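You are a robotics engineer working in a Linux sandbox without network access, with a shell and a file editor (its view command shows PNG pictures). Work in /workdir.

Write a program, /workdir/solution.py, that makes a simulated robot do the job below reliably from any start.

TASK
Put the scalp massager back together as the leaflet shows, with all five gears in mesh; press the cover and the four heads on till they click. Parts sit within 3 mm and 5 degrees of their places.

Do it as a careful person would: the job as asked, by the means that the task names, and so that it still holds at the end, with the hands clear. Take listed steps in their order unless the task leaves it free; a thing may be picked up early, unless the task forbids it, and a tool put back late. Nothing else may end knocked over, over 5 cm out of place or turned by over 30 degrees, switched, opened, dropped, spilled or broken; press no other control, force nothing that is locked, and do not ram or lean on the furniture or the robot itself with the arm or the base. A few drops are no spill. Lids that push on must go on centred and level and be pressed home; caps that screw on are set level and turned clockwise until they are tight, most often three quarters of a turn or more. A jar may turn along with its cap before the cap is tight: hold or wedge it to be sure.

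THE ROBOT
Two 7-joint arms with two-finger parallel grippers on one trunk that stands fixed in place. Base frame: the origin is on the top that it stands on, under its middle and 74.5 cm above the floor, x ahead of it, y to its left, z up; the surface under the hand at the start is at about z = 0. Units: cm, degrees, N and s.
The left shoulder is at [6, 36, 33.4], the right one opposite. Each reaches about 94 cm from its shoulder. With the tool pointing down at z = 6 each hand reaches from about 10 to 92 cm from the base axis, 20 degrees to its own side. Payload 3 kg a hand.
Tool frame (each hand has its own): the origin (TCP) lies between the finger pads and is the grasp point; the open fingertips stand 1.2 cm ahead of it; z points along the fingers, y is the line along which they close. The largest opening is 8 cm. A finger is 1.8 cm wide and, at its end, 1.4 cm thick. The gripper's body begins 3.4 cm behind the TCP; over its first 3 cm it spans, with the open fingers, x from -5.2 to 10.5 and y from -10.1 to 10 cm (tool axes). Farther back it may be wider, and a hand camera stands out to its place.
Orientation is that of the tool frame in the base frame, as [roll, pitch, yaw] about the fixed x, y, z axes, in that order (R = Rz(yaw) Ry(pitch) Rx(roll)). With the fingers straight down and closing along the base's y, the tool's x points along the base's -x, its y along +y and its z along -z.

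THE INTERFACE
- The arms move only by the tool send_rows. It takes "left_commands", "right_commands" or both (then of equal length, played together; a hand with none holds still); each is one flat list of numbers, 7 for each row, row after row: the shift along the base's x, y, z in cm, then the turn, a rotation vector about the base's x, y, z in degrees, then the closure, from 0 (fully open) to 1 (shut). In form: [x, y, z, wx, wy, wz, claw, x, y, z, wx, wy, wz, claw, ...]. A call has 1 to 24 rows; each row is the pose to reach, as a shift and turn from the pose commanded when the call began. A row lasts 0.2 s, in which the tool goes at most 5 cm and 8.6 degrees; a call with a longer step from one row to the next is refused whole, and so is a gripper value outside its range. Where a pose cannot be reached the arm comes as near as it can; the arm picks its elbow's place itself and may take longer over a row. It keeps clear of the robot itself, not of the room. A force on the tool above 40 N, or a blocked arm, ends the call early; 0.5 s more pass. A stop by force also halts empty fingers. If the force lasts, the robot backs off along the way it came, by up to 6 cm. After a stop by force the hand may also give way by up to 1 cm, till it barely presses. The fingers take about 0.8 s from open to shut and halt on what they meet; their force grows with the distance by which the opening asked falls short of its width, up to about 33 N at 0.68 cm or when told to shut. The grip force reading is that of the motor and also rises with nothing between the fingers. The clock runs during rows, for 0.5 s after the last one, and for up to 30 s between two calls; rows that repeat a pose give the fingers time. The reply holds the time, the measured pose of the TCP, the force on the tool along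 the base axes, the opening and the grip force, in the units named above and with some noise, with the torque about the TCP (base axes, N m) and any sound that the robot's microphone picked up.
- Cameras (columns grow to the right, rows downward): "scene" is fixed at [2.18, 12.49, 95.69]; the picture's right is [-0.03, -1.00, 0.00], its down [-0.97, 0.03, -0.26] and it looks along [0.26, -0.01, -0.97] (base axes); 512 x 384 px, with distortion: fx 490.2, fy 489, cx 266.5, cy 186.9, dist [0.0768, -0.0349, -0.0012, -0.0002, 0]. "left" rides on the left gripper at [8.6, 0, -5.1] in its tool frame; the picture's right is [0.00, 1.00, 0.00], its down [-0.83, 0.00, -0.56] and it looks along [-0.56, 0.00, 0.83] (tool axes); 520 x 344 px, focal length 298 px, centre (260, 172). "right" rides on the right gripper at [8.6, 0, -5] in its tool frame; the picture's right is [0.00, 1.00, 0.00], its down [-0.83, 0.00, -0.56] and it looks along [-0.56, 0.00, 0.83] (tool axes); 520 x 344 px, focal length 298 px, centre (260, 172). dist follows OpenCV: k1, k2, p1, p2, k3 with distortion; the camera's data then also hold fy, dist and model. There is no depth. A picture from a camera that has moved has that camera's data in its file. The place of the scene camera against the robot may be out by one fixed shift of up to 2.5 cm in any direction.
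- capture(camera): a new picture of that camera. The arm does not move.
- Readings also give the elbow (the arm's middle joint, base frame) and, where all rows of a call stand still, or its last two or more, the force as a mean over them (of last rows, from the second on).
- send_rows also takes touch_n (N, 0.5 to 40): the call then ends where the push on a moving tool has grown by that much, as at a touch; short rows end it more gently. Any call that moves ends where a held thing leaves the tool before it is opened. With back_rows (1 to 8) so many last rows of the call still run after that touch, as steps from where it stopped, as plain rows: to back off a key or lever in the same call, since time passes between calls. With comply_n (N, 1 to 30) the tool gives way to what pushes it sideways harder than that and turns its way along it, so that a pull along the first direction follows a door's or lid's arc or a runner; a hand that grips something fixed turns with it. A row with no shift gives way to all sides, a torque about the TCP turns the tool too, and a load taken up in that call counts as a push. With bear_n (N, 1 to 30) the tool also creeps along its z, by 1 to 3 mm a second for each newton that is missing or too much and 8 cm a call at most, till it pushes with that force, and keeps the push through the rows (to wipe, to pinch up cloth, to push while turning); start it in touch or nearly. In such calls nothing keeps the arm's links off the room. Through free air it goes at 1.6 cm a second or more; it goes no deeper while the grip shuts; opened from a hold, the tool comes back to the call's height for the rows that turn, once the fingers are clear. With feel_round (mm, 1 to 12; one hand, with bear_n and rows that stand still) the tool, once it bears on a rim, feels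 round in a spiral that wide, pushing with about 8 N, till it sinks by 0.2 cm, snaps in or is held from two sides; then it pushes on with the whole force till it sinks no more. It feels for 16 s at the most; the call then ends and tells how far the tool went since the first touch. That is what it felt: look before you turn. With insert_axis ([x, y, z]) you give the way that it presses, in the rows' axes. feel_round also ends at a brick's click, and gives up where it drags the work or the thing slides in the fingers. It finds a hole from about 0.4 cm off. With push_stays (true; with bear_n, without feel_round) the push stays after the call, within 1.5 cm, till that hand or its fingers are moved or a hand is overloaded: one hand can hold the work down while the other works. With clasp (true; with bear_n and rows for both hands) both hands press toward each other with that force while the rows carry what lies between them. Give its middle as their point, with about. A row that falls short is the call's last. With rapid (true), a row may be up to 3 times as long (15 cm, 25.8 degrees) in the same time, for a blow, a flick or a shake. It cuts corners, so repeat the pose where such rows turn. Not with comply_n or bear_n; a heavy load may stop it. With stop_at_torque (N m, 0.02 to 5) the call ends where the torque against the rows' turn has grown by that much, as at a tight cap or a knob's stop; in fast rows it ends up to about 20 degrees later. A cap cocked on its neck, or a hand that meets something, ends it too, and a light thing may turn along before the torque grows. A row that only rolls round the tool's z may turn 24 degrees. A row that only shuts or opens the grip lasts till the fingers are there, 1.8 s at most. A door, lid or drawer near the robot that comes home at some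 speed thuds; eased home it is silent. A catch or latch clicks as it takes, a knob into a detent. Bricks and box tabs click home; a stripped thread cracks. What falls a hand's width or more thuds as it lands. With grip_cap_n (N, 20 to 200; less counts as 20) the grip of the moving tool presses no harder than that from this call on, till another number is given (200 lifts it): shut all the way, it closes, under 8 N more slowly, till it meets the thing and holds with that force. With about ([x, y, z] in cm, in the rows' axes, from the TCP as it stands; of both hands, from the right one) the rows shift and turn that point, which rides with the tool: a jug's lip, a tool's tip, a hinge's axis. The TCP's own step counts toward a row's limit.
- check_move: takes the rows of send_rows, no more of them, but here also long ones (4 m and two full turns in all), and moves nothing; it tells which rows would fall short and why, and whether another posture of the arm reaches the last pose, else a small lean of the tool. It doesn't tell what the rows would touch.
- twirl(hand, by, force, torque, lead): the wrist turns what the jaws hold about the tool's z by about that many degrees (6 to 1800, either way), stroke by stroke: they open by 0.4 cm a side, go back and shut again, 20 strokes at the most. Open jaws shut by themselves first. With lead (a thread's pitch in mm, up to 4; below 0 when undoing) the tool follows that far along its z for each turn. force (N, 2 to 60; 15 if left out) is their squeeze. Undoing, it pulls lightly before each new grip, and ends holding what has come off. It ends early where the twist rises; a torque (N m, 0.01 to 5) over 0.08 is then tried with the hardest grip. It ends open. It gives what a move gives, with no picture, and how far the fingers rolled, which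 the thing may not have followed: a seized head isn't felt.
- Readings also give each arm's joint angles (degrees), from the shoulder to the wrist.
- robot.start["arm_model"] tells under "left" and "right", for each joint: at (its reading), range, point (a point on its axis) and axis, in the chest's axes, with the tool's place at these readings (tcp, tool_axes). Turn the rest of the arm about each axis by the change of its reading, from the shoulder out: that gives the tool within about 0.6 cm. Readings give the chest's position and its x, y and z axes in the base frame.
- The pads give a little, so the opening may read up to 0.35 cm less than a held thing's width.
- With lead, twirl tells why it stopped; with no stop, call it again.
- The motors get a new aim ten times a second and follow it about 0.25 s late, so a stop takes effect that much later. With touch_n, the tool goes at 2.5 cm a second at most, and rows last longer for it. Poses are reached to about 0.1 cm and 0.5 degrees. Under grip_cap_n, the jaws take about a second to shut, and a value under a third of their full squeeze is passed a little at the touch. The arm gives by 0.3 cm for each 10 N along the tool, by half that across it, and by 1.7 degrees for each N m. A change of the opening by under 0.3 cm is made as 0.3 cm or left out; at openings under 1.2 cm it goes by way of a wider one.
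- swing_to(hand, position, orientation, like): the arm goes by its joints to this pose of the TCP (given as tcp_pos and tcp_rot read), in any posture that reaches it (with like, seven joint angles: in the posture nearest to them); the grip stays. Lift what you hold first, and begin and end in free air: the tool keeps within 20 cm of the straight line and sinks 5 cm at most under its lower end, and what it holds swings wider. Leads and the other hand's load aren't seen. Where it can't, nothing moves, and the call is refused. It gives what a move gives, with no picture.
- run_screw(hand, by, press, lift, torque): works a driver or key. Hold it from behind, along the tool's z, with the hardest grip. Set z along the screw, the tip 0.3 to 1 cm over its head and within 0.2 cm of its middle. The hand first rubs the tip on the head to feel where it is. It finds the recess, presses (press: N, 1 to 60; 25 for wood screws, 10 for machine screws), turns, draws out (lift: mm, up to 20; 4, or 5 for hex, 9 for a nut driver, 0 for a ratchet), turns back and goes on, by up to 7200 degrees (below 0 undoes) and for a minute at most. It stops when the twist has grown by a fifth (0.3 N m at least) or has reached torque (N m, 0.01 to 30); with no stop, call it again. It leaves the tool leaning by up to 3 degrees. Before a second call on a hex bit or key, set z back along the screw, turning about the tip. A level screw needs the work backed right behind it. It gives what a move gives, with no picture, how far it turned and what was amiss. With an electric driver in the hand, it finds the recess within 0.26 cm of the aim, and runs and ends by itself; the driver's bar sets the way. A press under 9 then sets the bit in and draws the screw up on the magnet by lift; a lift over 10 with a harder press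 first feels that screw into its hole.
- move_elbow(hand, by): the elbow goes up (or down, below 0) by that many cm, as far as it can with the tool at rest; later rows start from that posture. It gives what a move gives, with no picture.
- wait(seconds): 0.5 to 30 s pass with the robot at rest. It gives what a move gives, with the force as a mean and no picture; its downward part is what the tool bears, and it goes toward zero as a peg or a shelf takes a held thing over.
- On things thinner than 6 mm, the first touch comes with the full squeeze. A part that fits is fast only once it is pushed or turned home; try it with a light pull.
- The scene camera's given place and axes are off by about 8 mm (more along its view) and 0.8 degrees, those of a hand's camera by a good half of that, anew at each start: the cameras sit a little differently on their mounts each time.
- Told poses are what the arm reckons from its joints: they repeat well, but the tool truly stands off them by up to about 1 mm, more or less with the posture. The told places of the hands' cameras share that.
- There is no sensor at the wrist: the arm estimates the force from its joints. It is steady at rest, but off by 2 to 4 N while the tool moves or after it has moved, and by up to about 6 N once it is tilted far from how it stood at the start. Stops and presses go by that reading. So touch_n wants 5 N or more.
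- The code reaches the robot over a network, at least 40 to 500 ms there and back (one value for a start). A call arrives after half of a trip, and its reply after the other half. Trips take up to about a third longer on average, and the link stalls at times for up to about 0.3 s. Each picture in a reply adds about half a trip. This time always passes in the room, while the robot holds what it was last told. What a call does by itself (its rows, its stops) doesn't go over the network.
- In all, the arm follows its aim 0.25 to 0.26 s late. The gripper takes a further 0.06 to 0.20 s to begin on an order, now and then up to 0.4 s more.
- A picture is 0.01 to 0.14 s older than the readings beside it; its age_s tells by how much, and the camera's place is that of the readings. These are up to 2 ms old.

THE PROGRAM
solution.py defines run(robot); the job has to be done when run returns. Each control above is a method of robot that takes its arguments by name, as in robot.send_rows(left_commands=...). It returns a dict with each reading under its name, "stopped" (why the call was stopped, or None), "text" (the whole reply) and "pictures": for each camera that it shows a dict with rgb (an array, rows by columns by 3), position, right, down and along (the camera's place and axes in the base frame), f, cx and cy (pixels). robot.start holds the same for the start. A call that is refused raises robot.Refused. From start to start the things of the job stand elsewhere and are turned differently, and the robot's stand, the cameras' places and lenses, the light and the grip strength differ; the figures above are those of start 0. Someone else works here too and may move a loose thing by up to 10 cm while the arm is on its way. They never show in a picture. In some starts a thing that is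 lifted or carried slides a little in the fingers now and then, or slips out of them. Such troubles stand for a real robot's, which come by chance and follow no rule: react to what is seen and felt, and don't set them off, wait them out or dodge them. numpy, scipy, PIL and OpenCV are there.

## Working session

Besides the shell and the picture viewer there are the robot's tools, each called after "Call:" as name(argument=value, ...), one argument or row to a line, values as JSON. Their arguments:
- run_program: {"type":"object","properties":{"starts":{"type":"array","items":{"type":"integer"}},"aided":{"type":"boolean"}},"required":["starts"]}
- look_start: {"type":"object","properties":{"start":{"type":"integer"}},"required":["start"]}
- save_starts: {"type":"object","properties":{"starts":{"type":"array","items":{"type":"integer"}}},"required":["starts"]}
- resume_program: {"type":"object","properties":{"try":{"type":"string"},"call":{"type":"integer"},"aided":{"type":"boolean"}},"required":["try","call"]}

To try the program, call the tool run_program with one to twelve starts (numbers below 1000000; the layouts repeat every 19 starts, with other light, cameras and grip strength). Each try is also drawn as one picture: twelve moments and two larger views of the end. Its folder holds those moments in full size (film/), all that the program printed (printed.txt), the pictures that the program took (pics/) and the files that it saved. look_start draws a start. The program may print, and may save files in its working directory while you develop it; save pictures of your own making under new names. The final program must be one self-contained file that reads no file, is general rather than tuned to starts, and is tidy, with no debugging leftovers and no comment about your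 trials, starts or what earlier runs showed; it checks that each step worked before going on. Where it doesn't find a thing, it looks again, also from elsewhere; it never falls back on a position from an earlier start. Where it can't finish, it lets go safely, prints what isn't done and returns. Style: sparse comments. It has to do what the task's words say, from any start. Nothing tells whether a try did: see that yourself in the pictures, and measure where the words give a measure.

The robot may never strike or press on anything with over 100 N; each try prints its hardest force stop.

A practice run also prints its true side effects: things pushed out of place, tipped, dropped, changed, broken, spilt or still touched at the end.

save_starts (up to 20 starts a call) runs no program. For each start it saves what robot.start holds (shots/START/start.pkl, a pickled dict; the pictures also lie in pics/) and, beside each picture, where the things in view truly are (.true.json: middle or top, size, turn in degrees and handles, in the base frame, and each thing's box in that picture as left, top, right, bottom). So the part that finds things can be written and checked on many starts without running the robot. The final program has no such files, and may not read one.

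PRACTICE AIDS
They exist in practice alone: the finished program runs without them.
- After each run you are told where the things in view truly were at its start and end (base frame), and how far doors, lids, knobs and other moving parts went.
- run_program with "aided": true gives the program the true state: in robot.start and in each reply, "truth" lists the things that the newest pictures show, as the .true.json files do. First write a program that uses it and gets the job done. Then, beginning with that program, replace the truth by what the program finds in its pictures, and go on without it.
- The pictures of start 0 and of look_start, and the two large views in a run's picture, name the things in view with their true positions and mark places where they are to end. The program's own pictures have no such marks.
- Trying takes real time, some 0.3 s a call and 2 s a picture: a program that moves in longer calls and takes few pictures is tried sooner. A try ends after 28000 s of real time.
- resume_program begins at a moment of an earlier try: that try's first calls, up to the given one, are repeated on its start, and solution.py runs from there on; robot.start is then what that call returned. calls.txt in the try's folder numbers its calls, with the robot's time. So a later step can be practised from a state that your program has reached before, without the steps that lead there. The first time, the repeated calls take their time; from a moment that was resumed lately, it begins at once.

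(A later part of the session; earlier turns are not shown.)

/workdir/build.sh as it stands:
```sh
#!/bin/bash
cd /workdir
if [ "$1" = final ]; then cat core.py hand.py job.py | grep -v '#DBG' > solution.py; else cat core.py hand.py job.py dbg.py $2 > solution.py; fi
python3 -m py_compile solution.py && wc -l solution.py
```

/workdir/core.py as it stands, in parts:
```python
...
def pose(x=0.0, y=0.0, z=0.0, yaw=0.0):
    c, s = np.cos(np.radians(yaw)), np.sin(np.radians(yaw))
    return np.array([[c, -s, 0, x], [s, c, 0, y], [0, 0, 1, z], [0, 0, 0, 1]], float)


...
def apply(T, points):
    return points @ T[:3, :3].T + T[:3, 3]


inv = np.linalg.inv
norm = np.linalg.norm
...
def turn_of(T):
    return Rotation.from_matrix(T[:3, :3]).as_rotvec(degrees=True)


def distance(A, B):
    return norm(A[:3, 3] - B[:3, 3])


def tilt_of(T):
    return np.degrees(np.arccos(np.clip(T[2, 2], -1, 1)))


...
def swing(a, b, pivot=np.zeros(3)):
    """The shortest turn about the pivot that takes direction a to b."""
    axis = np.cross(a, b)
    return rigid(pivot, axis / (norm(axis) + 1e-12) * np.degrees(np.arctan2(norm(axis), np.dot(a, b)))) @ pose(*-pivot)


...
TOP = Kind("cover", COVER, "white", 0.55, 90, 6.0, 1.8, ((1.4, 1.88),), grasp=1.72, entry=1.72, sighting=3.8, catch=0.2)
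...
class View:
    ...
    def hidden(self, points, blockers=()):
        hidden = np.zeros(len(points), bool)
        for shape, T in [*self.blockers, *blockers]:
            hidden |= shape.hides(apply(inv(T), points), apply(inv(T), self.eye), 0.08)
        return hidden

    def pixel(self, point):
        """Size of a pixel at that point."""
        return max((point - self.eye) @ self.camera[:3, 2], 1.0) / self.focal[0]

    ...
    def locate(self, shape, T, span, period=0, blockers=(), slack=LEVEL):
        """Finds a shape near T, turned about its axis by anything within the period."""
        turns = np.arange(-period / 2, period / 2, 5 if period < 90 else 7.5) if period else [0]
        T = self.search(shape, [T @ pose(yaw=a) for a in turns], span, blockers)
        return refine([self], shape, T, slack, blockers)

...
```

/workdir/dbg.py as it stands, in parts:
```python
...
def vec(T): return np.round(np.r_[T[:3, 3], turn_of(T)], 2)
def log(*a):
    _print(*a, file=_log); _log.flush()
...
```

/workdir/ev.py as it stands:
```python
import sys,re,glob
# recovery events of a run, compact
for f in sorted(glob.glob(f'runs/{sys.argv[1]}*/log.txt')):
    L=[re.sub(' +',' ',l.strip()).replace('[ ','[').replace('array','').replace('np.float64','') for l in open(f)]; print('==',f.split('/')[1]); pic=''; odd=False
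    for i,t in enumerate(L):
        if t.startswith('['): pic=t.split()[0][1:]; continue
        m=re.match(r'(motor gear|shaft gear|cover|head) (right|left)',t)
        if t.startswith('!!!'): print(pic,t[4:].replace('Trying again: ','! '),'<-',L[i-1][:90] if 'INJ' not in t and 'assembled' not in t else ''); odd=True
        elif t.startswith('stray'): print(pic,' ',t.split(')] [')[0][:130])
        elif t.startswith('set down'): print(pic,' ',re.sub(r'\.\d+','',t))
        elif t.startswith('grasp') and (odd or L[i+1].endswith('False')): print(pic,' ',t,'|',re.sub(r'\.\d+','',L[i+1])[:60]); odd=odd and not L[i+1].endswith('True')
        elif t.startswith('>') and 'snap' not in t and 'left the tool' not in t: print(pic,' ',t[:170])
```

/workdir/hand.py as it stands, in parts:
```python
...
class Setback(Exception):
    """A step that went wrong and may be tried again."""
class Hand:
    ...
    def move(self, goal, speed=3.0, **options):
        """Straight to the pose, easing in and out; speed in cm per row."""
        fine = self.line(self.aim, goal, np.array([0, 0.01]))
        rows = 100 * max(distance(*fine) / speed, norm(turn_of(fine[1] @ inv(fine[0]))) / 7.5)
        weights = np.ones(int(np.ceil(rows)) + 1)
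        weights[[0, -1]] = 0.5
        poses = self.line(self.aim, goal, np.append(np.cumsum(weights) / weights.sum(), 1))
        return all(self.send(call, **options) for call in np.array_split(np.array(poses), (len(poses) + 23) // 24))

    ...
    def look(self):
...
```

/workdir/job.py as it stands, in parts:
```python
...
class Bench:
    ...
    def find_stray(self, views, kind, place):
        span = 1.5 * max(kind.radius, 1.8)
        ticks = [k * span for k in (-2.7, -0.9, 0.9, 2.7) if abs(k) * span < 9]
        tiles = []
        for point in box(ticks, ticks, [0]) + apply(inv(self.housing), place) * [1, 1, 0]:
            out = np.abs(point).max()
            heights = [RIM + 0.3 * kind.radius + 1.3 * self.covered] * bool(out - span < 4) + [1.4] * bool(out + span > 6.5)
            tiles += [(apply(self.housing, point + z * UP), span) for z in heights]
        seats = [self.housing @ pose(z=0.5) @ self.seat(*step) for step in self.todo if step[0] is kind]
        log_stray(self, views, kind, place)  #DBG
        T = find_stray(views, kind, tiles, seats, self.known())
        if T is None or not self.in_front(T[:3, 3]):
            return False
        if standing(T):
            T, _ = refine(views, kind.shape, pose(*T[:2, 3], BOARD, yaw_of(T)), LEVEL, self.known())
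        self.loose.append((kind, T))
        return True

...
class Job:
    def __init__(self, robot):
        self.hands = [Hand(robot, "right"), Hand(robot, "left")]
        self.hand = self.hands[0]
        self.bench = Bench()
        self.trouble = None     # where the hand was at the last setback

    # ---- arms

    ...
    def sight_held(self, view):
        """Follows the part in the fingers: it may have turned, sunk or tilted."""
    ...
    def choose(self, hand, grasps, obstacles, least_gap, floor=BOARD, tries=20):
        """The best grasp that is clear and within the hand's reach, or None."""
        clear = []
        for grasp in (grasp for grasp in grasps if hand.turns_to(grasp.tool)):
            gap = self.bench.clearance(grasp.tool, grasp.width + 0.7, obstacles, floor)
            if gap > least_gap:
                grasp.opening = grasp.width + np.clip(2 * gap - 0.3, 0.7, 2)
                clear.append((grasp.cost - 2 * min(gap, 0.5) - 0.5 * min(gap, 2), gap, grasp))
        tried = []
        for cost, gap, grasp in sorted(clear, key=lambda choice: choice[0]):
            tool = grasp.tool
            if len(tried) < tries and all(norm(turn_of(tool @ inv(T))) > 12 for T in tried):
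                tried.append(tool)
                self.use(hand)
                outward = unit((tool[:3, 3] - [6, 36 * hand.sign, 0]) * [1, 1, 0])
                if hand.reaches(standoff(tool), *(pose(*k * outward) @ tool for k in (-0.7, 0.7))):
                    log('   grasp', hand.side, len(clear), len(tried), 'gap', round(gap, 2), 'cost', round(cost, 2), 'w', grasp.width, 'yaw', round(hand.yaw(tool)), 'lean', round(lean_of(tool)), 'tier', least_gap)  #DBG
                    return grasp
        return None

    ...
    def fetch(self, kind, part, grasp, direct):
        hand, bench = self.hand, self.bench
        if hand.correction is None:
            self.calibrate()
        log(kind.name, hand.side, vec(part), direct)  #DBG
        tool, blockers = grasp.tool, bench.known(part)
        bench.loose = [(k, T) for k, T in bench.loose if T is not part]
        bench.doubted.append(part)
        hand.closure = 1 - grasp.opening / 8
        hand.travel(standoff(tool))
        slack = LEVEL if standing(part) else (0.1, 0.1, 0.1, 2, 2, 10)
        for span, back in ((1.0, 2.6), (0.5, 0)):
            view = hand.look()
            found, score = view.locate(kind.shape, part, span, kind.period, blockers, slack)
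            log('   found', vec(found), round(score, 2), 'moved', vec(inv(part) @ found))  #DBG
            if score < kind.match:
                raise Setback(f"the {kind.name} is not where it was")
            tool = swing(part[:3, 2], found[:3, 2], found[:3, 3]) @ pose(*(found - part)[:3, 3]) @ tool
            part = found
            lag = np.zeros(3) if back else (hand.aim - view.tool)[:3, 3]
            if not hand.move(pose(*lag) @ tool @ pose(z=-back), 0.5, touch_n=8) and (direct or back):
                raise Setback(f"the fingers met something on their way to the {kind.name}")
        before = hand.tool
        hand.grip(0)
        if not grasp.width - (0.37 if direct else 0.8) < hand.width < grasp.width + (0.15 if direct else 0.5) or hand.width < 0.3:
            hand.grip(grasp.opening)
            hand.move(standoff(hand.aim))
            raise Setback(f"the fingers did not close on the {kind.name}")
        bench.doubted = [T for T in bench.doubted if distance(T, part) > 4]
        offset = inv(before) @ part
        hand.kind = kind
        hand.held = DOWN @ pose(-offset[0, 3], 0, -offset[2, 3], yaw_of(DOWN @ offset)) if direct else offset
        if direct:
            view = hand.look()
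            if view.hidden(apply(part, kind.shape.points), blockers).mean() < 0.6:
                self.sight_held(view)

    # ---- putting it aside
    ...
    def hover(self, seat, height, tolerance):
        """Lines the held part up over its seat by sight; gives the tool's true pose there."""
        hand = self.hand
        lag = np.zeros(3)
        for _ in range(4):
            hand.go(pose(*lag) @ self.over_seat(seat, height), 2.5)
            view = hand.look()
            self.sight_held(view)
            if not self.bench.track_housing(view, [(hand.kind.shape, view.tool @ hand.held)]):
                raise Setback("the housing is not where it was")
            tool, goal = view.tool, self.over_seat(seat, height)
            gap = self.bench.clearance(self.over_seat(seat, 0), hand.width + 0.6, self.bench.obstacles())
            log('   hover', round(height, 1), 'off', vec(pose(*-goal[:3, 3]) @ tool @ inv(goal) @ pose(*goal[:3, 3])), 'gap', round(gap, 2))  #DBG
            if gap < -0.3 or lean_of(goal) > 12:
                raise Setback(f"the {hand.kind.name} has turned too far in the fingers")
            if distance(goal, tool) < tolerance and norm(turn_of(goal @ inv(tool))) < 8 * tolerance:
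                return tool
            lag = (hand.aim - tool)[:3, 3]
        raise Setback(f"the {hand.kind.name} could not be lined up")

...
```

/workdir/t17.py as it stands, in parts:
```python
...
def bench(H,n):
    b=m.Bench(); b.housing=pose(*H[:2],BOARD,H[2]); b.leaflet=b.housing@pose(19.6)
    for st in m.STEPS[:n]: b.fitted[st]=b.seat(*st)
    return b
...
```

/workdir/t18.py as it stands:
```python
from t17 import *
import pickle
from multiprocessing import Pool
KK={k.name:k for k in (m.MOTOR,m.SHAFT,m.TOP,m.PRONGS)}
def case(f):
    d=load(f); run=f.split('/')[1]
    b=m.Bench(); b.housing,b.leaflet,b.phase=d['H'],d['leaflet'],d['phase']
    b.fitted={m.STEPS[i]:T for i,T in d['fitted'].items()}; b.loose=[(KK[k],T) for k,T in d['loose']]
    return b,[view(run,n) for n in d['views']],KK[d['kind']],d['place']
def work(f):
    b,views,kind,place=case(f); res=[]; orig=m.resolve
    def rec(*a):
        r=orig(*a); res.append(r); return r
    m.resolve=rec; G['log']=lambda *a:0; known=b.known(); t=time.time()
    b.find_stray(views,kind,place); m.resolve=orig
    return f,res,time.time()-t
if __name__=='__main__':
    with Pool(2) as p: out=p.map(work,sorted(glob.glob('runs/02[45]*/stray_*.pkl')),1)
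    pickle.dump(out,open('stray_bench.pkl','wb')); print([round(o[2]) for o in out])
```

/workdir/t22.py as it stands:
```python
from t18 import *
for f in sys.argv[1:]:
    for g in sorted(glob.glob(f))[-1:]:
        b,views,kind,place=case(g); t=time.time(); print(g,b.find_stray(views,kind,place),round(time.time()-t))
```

```bash
cd /workdir && export OMP_NUM_THREADS=1 OPENBLAS_NUM_THREADS=1; python3 - <<'E'
s=open('core.py').read()
s=s.replace('''    def pixel(self, point):''','''    def shows(self, shape, T, blockers):
        return self.hidden(apply(T, shape.points), blockers).mean() < 0.6

    def pixel(self, point):''')
open('core.py','w').write(s)
s=open('job.py').read()
old=s[s.index("            found, score = view.locate(kind.shape, part, span"):s.index("            lag = np.zeros(3) if back")]
s=s.replace(old,'''            if view.shows(kind.shape, part, blockers):
                found, score = view.locate(kind.shape, part, span, kind.period, blockers, slack)
                log('   found', vec(found), round(score, 2), 'moved', vec(inv(part) @ found))  #DBG
                if score < kind.match:
                    raise Setback(f"the {kind.name} is not where it was")
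                tool = swing(part[:3, 2], found[:3, 2], found[:3, 3]) @ pose(*(found - part)[:3, 3]) @ tool
                part = found
''')
s=s.replace('''        if direct:
            view = hand.look()
            if view.hidden(apply(part, kind.shape.points), blockers).mean() < 0.6:
                self.sight_held(view)
''','''        if direct and (view := hand.look()).shows(kind.shape, part, blockers):
            self.sight_held(view)
''')
old=s[s.index("        span = 1.5 * max(kind.radius, 1.8)"):s.index("        tiles = []")]
s=s.replace(old,'''        ticks = np.linspace(-7.2, 7.2, 3 if kind is TOP else 4)
        span = 0.55 * (ticks[1] - ticks[0])
''')
open('job.py','w').write(s)
E
grep -c ' held ' runs/029_start2[05]/log.txt; grep -c 'hover t=' runs/029_start2[05]/log.txt
python3 t22.py 'runs/030_start33/stray_071*' 'runs/030_start33/stray_074*' > a.out & python3 t22.py  'runs/030_start31/stray_083*' 'runs/030_start32/stray_069*' ; wait; cat a.out
```

```text
runs/029_start20/log.txt:30
runs/029_start25/log.txt:31
runs/029_start20/log.txt:20
runs/029_start25/log.txt:21
   stray cover [(array([ 38.1,   8.6,   5.3,  40.4,  48.1, -73.4]), 58, np.float64(0.7))] [(np.float64(0.7), 27), (np.float64(0.7), 27), (np.float64(0.7), 27)]
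runs/030_start31/stray_083_4_81.pkl True 69
   stray cover [(array([35.5, 12.9,  8. ,  0.5, -0. ,  0. ]), 0, np.float64(0.88))] [(np.float64(0.88), 37), (np.float64(0.88), 37), (np.float64(0.88), 37)]
runs/030_start32/stray_069_4_67.pkl True 70
   stray cover [(array([36.2, 12.4,  8. ,  0.3,  0. , -0.6]), 0, np.float64(0.88))] [(np.float64(0.88), 37), (np.float64(0.88), 37), (np.float64(0.88), 37)]
runs/030_start33/stray_071_4_69.pkl True 69
   stray cover [(array([ 36.2,  12.4,   8. ,  -0.1,  -1.1, 179.3]), 1, np.float64(0.84))] [(np.float64(0.84), 36), (np.float64(0.84), 36), (np.float64(0.84), 36)]
runs/030_start33/stray_074_4_72.pkl True 63
```

```bash
cd /workdir && python3 - <<'E'
s=open('job.py').read()
s=s.replace('''        self.trouble = None     # where the hand was at the last setback
''','''        self.trouble = None     # where the hand was at the last setback
        self.failed = []        # tool poses of grasps that came to nothing
''')
s=s.replace('''                clear.append((grasp.cost - 2 * min(gap, 0.5) - 0.5 * min(gap, 2), gap, grasp))
''','''                failures = sum(distance(grasp.tool, T) < 2 and angle_between(grasp.tool, T) < 35 for T in self.failed)
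                clear.append((grasp.cost + 2 * failures - 2 * min(gap, 0.5) - 0.5 * min(gap, 2), gap, grasp))
''')
s=s.replace("all(norm(turn_of(tool @ inv(T))) > 12 for T in tried)","all(angle_between(tool, T) > 12 for T in tried)")
s=s.replace("norm(turn_of(goal @ inv(tool))) < 8 * tolerance","angle_between(goal, tool) < 8 * tolerance")
s=s.replace('''        bench.doubted.append(part)
        hand.closure''','''        bench.doubted.append(part)
        self.failed.append(tool)
        hand.closure''')
s=s.replace('''        bench.doubted = [T for T in bench.doubted if distance(T, part) > 4]
''','''        bench.doubted = [T for T in bench.doubted if distance(T, part) > 4]
        self.failed.pop()
''')
open('job.py','w').write(s)
s=open('core.py').read()
s=s.replace('''def tilt_of(T):''','''def angle_between(A, B):
    return norm(turn_of(A @ inv(B)))


def tilt_of(T):''')
open('core.py','w').write(s)
s=open('hand.py').read()
s=s.replace("norm(turn_of(fine[1] @ inv(fine[0]))) / 7.5","angle_between(*fine) / 7.5")
open('hand.py','w').write(s)
E
./build.sh dev x.py
```

```text
1463 solution.py
```

Call:
run_program(
  starts=[30,34,35,36,37],
)

```text
start 30: the program ran to its end; ended at 994 s after 629 calls; force stops 0; side effects: none; picture: runs/031_start30/film.png
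truly, at the start (base frame, cm): scalp massager middle [32.3, 14.4, 3.6], turned -85.0 degrees; motor gear middle [25.4, 25.3, 1.7], turned -78.0 degrees; shaft gear middle [33.2, 27.0, 2.7], turned -85.0 degrees; shaft gear middle [32.6, 34.5, 2.7], turned -74.0 degrees; shaft gear middle [40.7, 27.7, 2.7], turned -63.0 degrees; shaft gear middle [40.0, 35.2, 2.7], turned -52.0 degrees; gear cover middle [44.2, -0.6, 1.8], turned -81.0 degrees; massage head middle [26.5, 1.4, 2.3], turned -85.0 degrees; massage head middle [27.1, -5.6, 2.3], turned -65.0 degrees; massage head middle [33.4, 2.0, 2.3], turned -45.0 degrees; massage head middle [34.1, -5.0, 2.3], turned -25.0 degrees; leaflet middle [61.1, 17.0, 14.2], turned -85.0 degrees; work board middle [44.8, 15.5, 0.5], turned -85.0 degrees
truly, at the end (base frame, cm): scalp massager middle [32.5, 14.8, 3.6], turned -83.0 degrees; shaft gear middle [30.0, 16.8, 6.3], turned 6.0 degrees; shaft gear middle [35.0, 12.7, 6.3], turned -55.0 degrees; gear cover middle [32.5, 14.8, 7.2], turned 7.0 degrees; massage head middle [30.0, 16.8, 8.4], turned -173.0 degrees; massage head middle [35.0, 12.7, 8.4], turned 5.0 degrees; massage head middle [34.5, 17.3, 8.4], turned -83.0 degrees; massage head middle [30.5, 12.2, 8.4], turned 7.0 degrees; work board middle [44.8, 15.5, 0.5], turned -85.0 degrees; leaflet middle [61.1, 17.0, 14.2], turned -85.0 degrees
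Trying again: INJECTED shaft gear 2 at 7.4.
Trying again: INJECTED shaft gear 3 at 4.2.
Trying again: INJECTED cover 5 at 4.4.
Trying again: the head slipped out of the fingers.
Trying again: INJECTED head 7 at 0.0.
Trying again: the head is not where it was.
Trying again: the fingers did not close on the head.
Trying again: the head slipped out of the fingers.
Trying again: INJECTED head 9 at 4.0.
The massager is assembled.

start 34: the program ran to its end; ended at 1068 s after 705 calls; force stops 0; side effects: none; picture: runs/031_start34/film.png
truly, at the start (base frame, cm): scalp massager middle [31.8, 14.8, 3.6], turned -90.0 degrees; motor gear middle [25.8, 26.2, 1.7], turned -83.0 degrees; shaft gear middle [33.8, 27.3, 2.7], turned -90.0 degrees; shaft gear middle [33.8, 34.8, 2.7], turned -79.0 degrees; shaft gear middle [41.3, 27.3, 2.7], turned -68.0 degrees; shaft gear middle [41.3, 34.8, 2.7], turned -57.0 degrees; gear cover middle [42.4, -1.2, 1.8], turned -86.0 degrees; massage head middle [24.9, 2.2, 2.3], turned -90.0 degrees; massage head middle [24.9, -4.8, 2.3], turned -70.0 degrees; massage head middle [31.9, 2.3, 2.3], turned -50.0 degrees; massage head middle [31.9, -4.7, 2.3], turned -30.0 degrees; leaflet middle [60.7, 14.9, 14.2], turned -90.0 degrees; work board middle [44.3, 14.8, 0.5], turned -90.0 degrees
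truly, at the end (base frame, cm): scalp massager middle [32.1, 15.0, 3.6], turned -90.0 degrees; shaft gear middle [29.7, 17.3, 6.3], turned -33.0 degrees; shaft gear middle [34.3, 12.7, 6.3], turned -57.0 degrees; gear cover middle [32.1, 15.0, 7.2], turned -90.0 degrees; massage head middle [29.7, 17.3, 8.4], turned 180.0 degrees; massage head middle [34.3, 12.7, 8.4], turned -70.0 degrees; massage head middle [34.3, 17.3, 8.4], turned -90.0 degrees; massage head middle [29.8, 12.7, 8.4], turned 91.0 degrees; work board middle [44.3, 14.8, 0.5], turned -90.0 degrees; leaflet middle [60.7, 14.9, 14.2], turned -90.0 degrees
Trying again: INJECTED motor gear 0 at 7.3.
Trying again: INJECTED shaft gear 4 at 0.0.
Trying again: INJECTED cover 5 at 8.7.
Trying again: INJECTED head 7 at 5.5.
Trying again: INJECTED head 8 at 5.0.
Not in place: head

start 35: the program ran to its end; ended at 1818 s after 902 calls; force stops 0; side effects: none; picture: runs/031_start35/film.png
truly, at the start (base frame, cm): scalp massager middle [32.4, 14.4, 3.6], turned -88.0 degrees; motor gear middle [26.0, 25.7, 1.7], turned -81.0 degrees; shaft gear middle [34.0, 27.0, 2.7], turned -88.0 degrees; shaft gear middle [33.8, 34.5, 2.7], turned -77.0 degrees; shaft gear middle [41.5, 27.2, 2.7], turned -66.0 degrees; shaft gear middle [41.3, 34.7, 2.7], turned -55.0 degrees; gear cover middle [43.4, -1.2, 1.8], turned -84.0 degrees; massage head middle [25.8, 1.7, 2.3], turned -88.0 degrees; massage head middle [26.0, -5.3, 2.3], turned -68.0 degrees; massage head middle [32.7, 1.9, 2.3], turned -48.0 degrees; massage head middle [33.0, -5.1, 2.3], turned -28.0 degrees; leaflet middle [61.2, 15.3, 14.2], turned -88.0 degrees; work board middle [44.9, 14.8, 0.5], turned -88.0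 degrees
truly, at the end (base frame, cm): scalp massager middle [32.6, 14.8, 3.6], turned -85.0 degrees; shaft gear middle [30.1, 16.9, 6.3], turned -160.0 degrees; shaft gear middle [35.1, 12.7, 6.3], turned -35.0 degrees; gear cover middle [32.6, 14.8, 7.2], turned -86.0 degrees; massage head middle [34.7, 17.3, 8.4], turned -86.0 degrees; massage head middle [35.0, 12.7, 8.4], turned -86.0 degrees; massage head middle [30.1, 16.9, 8.4], turned -85.0 degrees; massage head middle [30.5, 12.3, 8.4], turned 94.0 degrees; work board middle [44.9, 14.8, 0.5], turned -88.0 degrees; leaflet middle [61.2, 15.3, 14.2], turned -88.0 degrees
Trying again: INJECTED motor gear 0 at 0.0.
Trying again: the shaft gear is not where it was.
Trying again: INJECTED shaft gear 4 at 0.0.
Trying again: the fingers did not close on the shaft gear.
Trying again: the shaft gear is not where it was.
Trying again: the shaft gear is not where it was.
Trying again: the shaft gear slipped out of the fingers.
Trying again: INJECTED cover 5 at 0.7.
Trying again: INJECTED head 6 at 5.7.
Trying again: INJECTED head 8 at 8.4.
The massager is assembled.

start 36: the program ran to its end; ended at 1157 s after 527 calls; force stops 0; side effects: none; picture: runs/031_start36/film.png
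truly, at the start (base frame, cm): scalp massager middle [32.9, 14.4, 3.6], turned -90.0 degrees; motor gear middle [26.9, 25.9, 1.7], turned -83.0 degrees; shaft gear middle [34.9, 26.9, 2.7], turned -90.0 degrees; shaft gear middle [34.9, 34.4, 2.7], turned -79.0 degrees; shaft gear middle [42.4, 27.0, 2.7], turned -68.0 degrees; shaft gear middle [42.4, 34.5, 2.7], turned -57.0 degrees; gear cover middle [43.5, -1.5, 1.8], turned -86.0 degrees; massage head middle [26.0, 1.9, 2.3], turned -90.0 degrees; massage head middle [26.0, -5.1, 2.3], turned -70.0 degrees; massage head middle [33.0, 1.9, 2.3], turned -50.0 degrees; massage head middle [33.0, -5.1, 2.3], turned -30.0 degrees; leaflet middle [61.8, 14.5, 14.2], turned -90.0 degrees; work board middle [45.4, 14.5, 0.5], turned -90.0 degrees
truly, at the end (base frame, cm): scalp massager middle [32.9, 14.7, 3.6], turned -91.0 degrees; shaft gear middle [30.7, 17.1, 6.3], turned -31.0 degrees; shaft gear middle [35.1, 12.3, 6.3], turned -60.0 degrees; gear cover middle [32.9, 14.7, 7.2], turned -1.0 degrees; massage head middle [35.3, 17.0, 8.4], turned -91.0 degrees; massage head middle [35.2, 12.3, 8.4], turned -91.0 degrees; massage head middle [30.7, 17.0, 8.4], turned -91.0 degrees; massage head middle [30.6, 12.5, 8.4], turned 88.0 degrees; work board middle [45.4, 14.5, 0.5], turned -90.0 degrees; leaflet middle [61.8, 14.5, 14.2], turned -90.0 degrees
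Trying again: INJECTED shaft gear 1 at 0.0.
Trying again: INJECTED shaft gear 3 at 0.0.
Trying again: INJECTED cover 5 at 5.4.
Trying again: INJECTED head 6 at 8.5.
Trying again: INJECTED head 8 at 4.2.
The massager is assembled.

start 37: the program ran to its end; ended at 928 s after 509 calls; force stops 0; side effects: none; picture: runs/031_start37/film.png
truly, at the start (base frame, cm): scalp massager middle [28.8, 14.4, 3.6], turned -88.0 degrees; motor gear middle [22.3, 25.6, 1.7], turned -81.0 degrees; shaft gear middle [30.3, 26.9, 2.7], turned -88.0 degrees; shaft gear middle [30.0, 34.4, 2.7], turned -77.0 degrees; shaft gear middle [37.8, 27.2, 2.7], turned -66.0 degrees; shaft gear middle [37.5, 34.7, 2.7], turned -55.0 degrees; gear cover middle [39.9, -1.2, 1.8], turned -84.0 degrees; massage head middle [22.3, 1.6, 2.3], turned -88.0 degrees; massage head middle [22.5, -5.4, 2.3], turned -68.0 degrees; massage head middle [29.3, 1.9, 2.3], turned -48.0 degrees; massage head middle [29.5, -5.1, 2.3], turned -28.0 degrees; leaflet middle [57.6, 15.5, 14.2], turned -88.0 degrees; work board middle [41.3, 14.9, 0.5], turned -88.0 degrees
truly, at the end (base frame, cm): scalp massager middle [28.7, 14.7, 3.6], turned -89.0 degrees; gear cover middle [28.7, 14.7, 7.2], turned -89.0 degrees; massage head middle [26.4, 17.0, 8.4], turned -88.0 degrees; massage head middle [31.0, 12.5, 8.4], turned 0.0 degrees; massage head middle [31.0, 17.1, 8.4], turned -89.0 degrees; massage head middle [26.5, 12.4, 8.4], turned 1.0 degrees; work board middle [41.3, 14.9, 0.5], turned -88.0 degrees; leaflet middle [57.6, 15.5, 14.2], turned -88.0 degrees
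Trying again: the shaft gear is not where it was.
Trying again: INJECTED shaft gear 2 at 2.5.
Trying again: INJECTED shaft gear 4 at 0.0.
Trying again: INJECTED cover 5 at 0.8.
Trying again: INJECTED head 7 at 4.6.
Trying again: INJECTED head 9 at 8.7.
The massager is assembled.
```

```bash
cd /workdir && python3 ev.py 031 | cut -c1-130 | grep -v 'tier 0.6' | grep -v ' True$' | grep -v 'stray.*(-\?0\.[01][0-9]*)$' | grep -v INJECTED | sed 's/ | .*//'
```

```text
== 031_start30
41   stray shaft gear [(([31.92, 17.14, 6.34, 7.69, 108.61, 46.09]), 104, (0.41)
41   grasp right 12 1 gap 0.07 cost 1.14 w 0.65 yaw 121 lean 19 tier -0.3
43   set down [28 29 2 -3 72 100] tilt 63 lean 28 yaw 150 w 0
73   stray cover [(([35.96, 8.42, 4.72, 47.98, 4.6 , 10.58]), 48, (0.74)
73   grasp right 92 1 gap 1.49 cost -1.71 w 1.88 yaw 101 lean 6 tier 0.25
75   > right 468.5 at [36.16 7.36 6.23] for [36.13 7.46 5.64] w 3.89 []
75   set down [40. 35. 1. 0. 0. 119] tilt 0 lean 42 yaw 210 w 1
88 ! the head slipped out of the fingers. <- > right 578.6 at [33.51 1.82 10.02] for [33.45 1.88 13.41] w 0.0 ['stopped in row 5 (
106 ! the head is not where it was. <- found [12.73 10.61 0.95 0. 0. -37.49] 0.33 moved [0.35 -0.2 -0. 0. -0. -2.97]
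114 ! the fingers did not close on the head. <- found [13.57 11.75 0.95 0. 0. -31.68] 0.37 moved [0.31 0.39 -0. 0. 0. 3.14]
123   stray head [(([9.78, 11.57, -0.14, -0.05, 0.76, -141.42]), 1, (0.52)
123   grasp right 1410 1 gap 5.53 cost -1.84 w 2.62 yaw 219 lean 1 tier 0.25
125   set down [33 31 1. 0. 0. -150] tilt 0 lean 0 yaw 210 w 2
125 ! the head slipped out of the fingers. <- > right 811.6 at [32.85 31.06 9.6 ] for [32.89 31.02 4.21] w 0.0 ['stopped in row 8 
152 The massager is assembled. <- 
== 031_start34
63   stray cover [(([37.44, 6.47, 3.92, 14.12, 30.89, -88.6 ]), 31, (0.78)
63   grasp right 258 1 gap 2.78 cost -1.83 w 1.88 yaw 109 lean 19 tier 0.25
65   set down [37. 35. 1. 0. 0. -50] tilt 0 lean 12 yaw 150 w 1
91   stray head [(([24.49, 8.63, 3.82, 36.24, 176.04, 2.19]), 179, (0.72)
91   grasp right 487 1 gap 2.07 cost -0.35 w 2.62 yaw 37 lean 25 tier 0.08
93   set down [37 30 3 -123 32 -52] tilt 120 lean 36 yaw 210 w 1
103   stray head [(([36.69, 30.5 , 2.12, 4. , 92.84, 48.6 ]), 89, (0.56)
103   grasp right 39 3 gap 3.76 cost -1.61 w 2.62 yaw 209 lean 6 tier 0.25
105   set down [38 30 1 -0 49 56] tilt 48 lean 36 yaw 210 w 1
128   stray head [(([30.63, 6.09, 0.84, -0.64, 0.09, 0.02]), 1, (0.39)
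128   grasp right 206 1 gap 1.89 cost -1.46 w 2.62 yaw 90 lean 24 tier 0.25
130   set down [37 29 1. -0. -0. 30] tilt 0 lean 24 yaw 120 w 2
146 Not in place: head <- inspect [-0.02 -0.02 -0.01 -0.01 0.2 19.82] 0.6 head 3
== 031_start35
28 ! the shaft gear is not where it was. <- found [33.69 34.83 0.95 0. -0. -12.95] 0.01 moved [-0.16 0.29 -0. -0. -0. 4.73]
47   stray shaft gear [(([34.98, 12.29, 5.34, 20.87, 26.05, -46.52]), 32, (0.43)
47   stray shaft gear [(([35.36, 15.94, 6.24, 93.97, 90.35, -64.57]), 118, (0.43)
47   grasp right 62 1 gap -0.22 cost 1.9 w 3.6 yaw 84 lean 33 tier -0.3
49   > right 374.6 at [35.92 14.64 8.34] for [35.35 15.33 6.76] w 4.3 []
49 ! the fingers did not close on the shaft gear. <- > right 374.6 at [35.92 14.64 8.34] for [35.35 15.33 6.76] w 4.3 []
55   stray shaft gear [(([34.88, 12.46, 5.19, 21.19, 17.65, -48.01]), 27, (0.48)
55   stray shaft gear [(([34.6 , 16.07, 6.15, 95.35, 77.41, -43.73]), 118, (0.45)
55   grasp right 1 1 gap -0.29 cost 2.56 w 3.6 yaw 87 lean 14 tier -0.3
57   > right 458.1 at [34.21 15.65 8.02] for [34.51 15.8 6.88] w 4.28 []
57   set down [34 31 2 134 35 -86] tilt 114 lean 0 yaw 30 w 3
66   stray shaft gear [(([34.87, 12.47, 5.12, 16.97, 17.97, -106.79]), 21, (0.48)
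66   grasp right 516 1 gap 1.47 cost -1.16 w 0.8 yaw 82 lean 3 tier 0.25
68   set down [40 30 1. 0. 0. -70] tilt 0 lean 18 yaw 120 w 0
73 ! the shaft gear is not where it was. <- found [32.41 30.76 0.95 -0. -0. -15.25] 0.05 moved [0.1 0.91 0. -0. -0. -3.85]
82   stray shaft gear [(([34.39, 31.43, 2.64, 131.95, 68.92, -89.74]), 118, (0.46)
82   grasp right 18 1 gap 1.6 cost -0.09 w 3.6 yaw 38 lean 14 tier 0.25
84   set down [30 30 2 103. 72 -83] tilt 108 lean 0 yaw 60 w 3
91 ! the shaft gear is not where it was. <- found [28.99 28.75 0.95 0. -0. -27.89] 0.16 moved [-0.08 0.22 -0. 0. -0. -15.08]
100   stray shaft gear [(([30.11, 30.45, 2.58, 119.94, 48.26, -62.62]), 118, (0.42)
100   grasp right 16 1 gap 1.94 cost 1.64 w 3.6 yaw 57 lean 11 tier 0.25
102   set down [31 32 2 109 51 -72] tilt 108 lean 0 yaw 60 w 0
102 ! the shaft gear slipped out of the fingers. <- set down [31.37 32.68 2.78 109.06 51.17 -72.08] tilt 108 lean 0 yaw 60 w 0.33
132   stray cover [(([33.77, 12.89, 8.01, -0.19, -0.11, 4.71]), 0, (0.88)
132   grasp right 608 1 gap 1.25 cost -1.41 w 1.88 yaw 5 lean 12 tier 0.25
134   set down [38. 35. 1. -0. 0. 0] tilt 0 lean 12 yaw 0 w 1
153   stray head [(([33.84, 10.23, 6.54, -0.27, -0.12, 94.17]), 0, (0.5)
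153   grasp right 876 1 gap 0.62 cost -1.03 w 2.62 yaw 94 lean 0 tier 0.25
155   set down [38 29 1. -0. -0. 119 ] tilt 0 lean 0 yaw 120 w 2
178   grasp right 262 1 gap 2.09 cost -1.72 w 2.62 yaw 103 lean 24 tier 0.25
180   set down [33 31. 1 -0. -0. 20] tilt 0 lean 24 yaw 120 w 2
196 The massager is assembled. <- 
== 031_start36
20   stray shaft gear [(([34.93, 16.86, 5.37, 47.7 , -11.9 , -171.74]), 32, (0.54)
20   grasp right 376 1 gap 1.5 cost -1.17 w 0.8 yaw -18 lean 3 tier 0.25
22   set down [26 26 1. 0. 0. -129] tilt 0 lean 30 yaw 30 w 0
65   stray cover [(([35.59, 8.22, 4.83, 49.39, 4.11, 8.06]), 50, (0.73)
65   grasp right 93 1 gap 1.34 cost -1.66 w 1.88 yaw 99 lean 2 tier 0.25
67   > right 504.6 at [35.88 6.92 6.11] for [35.77 7.06 5.83] w 3.92 []
67   set down [42. 34. 1. 0. 0. 120] tilt 0 lean 48 yaw 210 w 1
86   stray head [(([33.71, 7.12, 0.88, -2.86, 0.33, -90.37]), 3, (0.38)
86   grasp right 40 1 gap 0.53 cost -0.99 w 2.62 yaw 110 lean 24 tier 0.25
88   set down [35. 31 1. -0. -0. -81] tilt 0 lean 24 yaw 120 w 2
110   stray head [(([31.11, 7.52, 0.91, -1.2 , -3.97, -179.32]), 3, (0.34)
113   stray head [(([31.14, 7.62, 0.8 , 1.03, 1.07, -179.88]), 1, (0.43)
113   grasp right 51 1 gap 0.7 cost -1.07 w 2.62 yaw 90 lean 24 tier 0.25
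115   set down [35 31 1 0. -0. -151] tilt 0 lean 24 yaw 120 w 2
131 The massager is assembled. <- 
== 031_start37
13 ! the shaft gear is not where it was. <- found [29.79 27.37 0.95 0. -0. 1.14] 0.01 moved [-0.46 0.32 0. -0. -0. -1.14]
34   stray shaft gear [(([29.34, 19.46, 6.16, -0.19, 0.11, 95.37]), 0, (0.41)
34   grasp right 1879 1 gap 1.28 cost -1.48 w 1.3 yaw 145 lean 0 tier 0.25
36   set down [34 27. 1. -0. -0. 70] tilt 0 lean 0 yaw 120 w 1
74   stray cover [(([30.23, 12.45, 7.98, 0.17, -0.63, 0.75]), 1, (0.87)
74   grasp right 613 1 gap 1.11 cost -1.36 w 1.88 yaw 171 lean 7 tier 0.25
76   set down [34. 35. 1. 0. 0. 9] tilt 0 lean 6 yaw 180 w 1
101   stray head [(([24.97, 11.85, 6.66, 7.71, -4.33, -87.77]), 8, (0.5)
101   grasp right 1184 1 gap 1.01 cost -1.14 w 2.62 yaw 202 lean 2 tier 0.25
103   set down [30. 31 1. 0. -0. -80] tilt 0 lean 6 yaw 210 w 2
129 The massager is assembled. <- 
```

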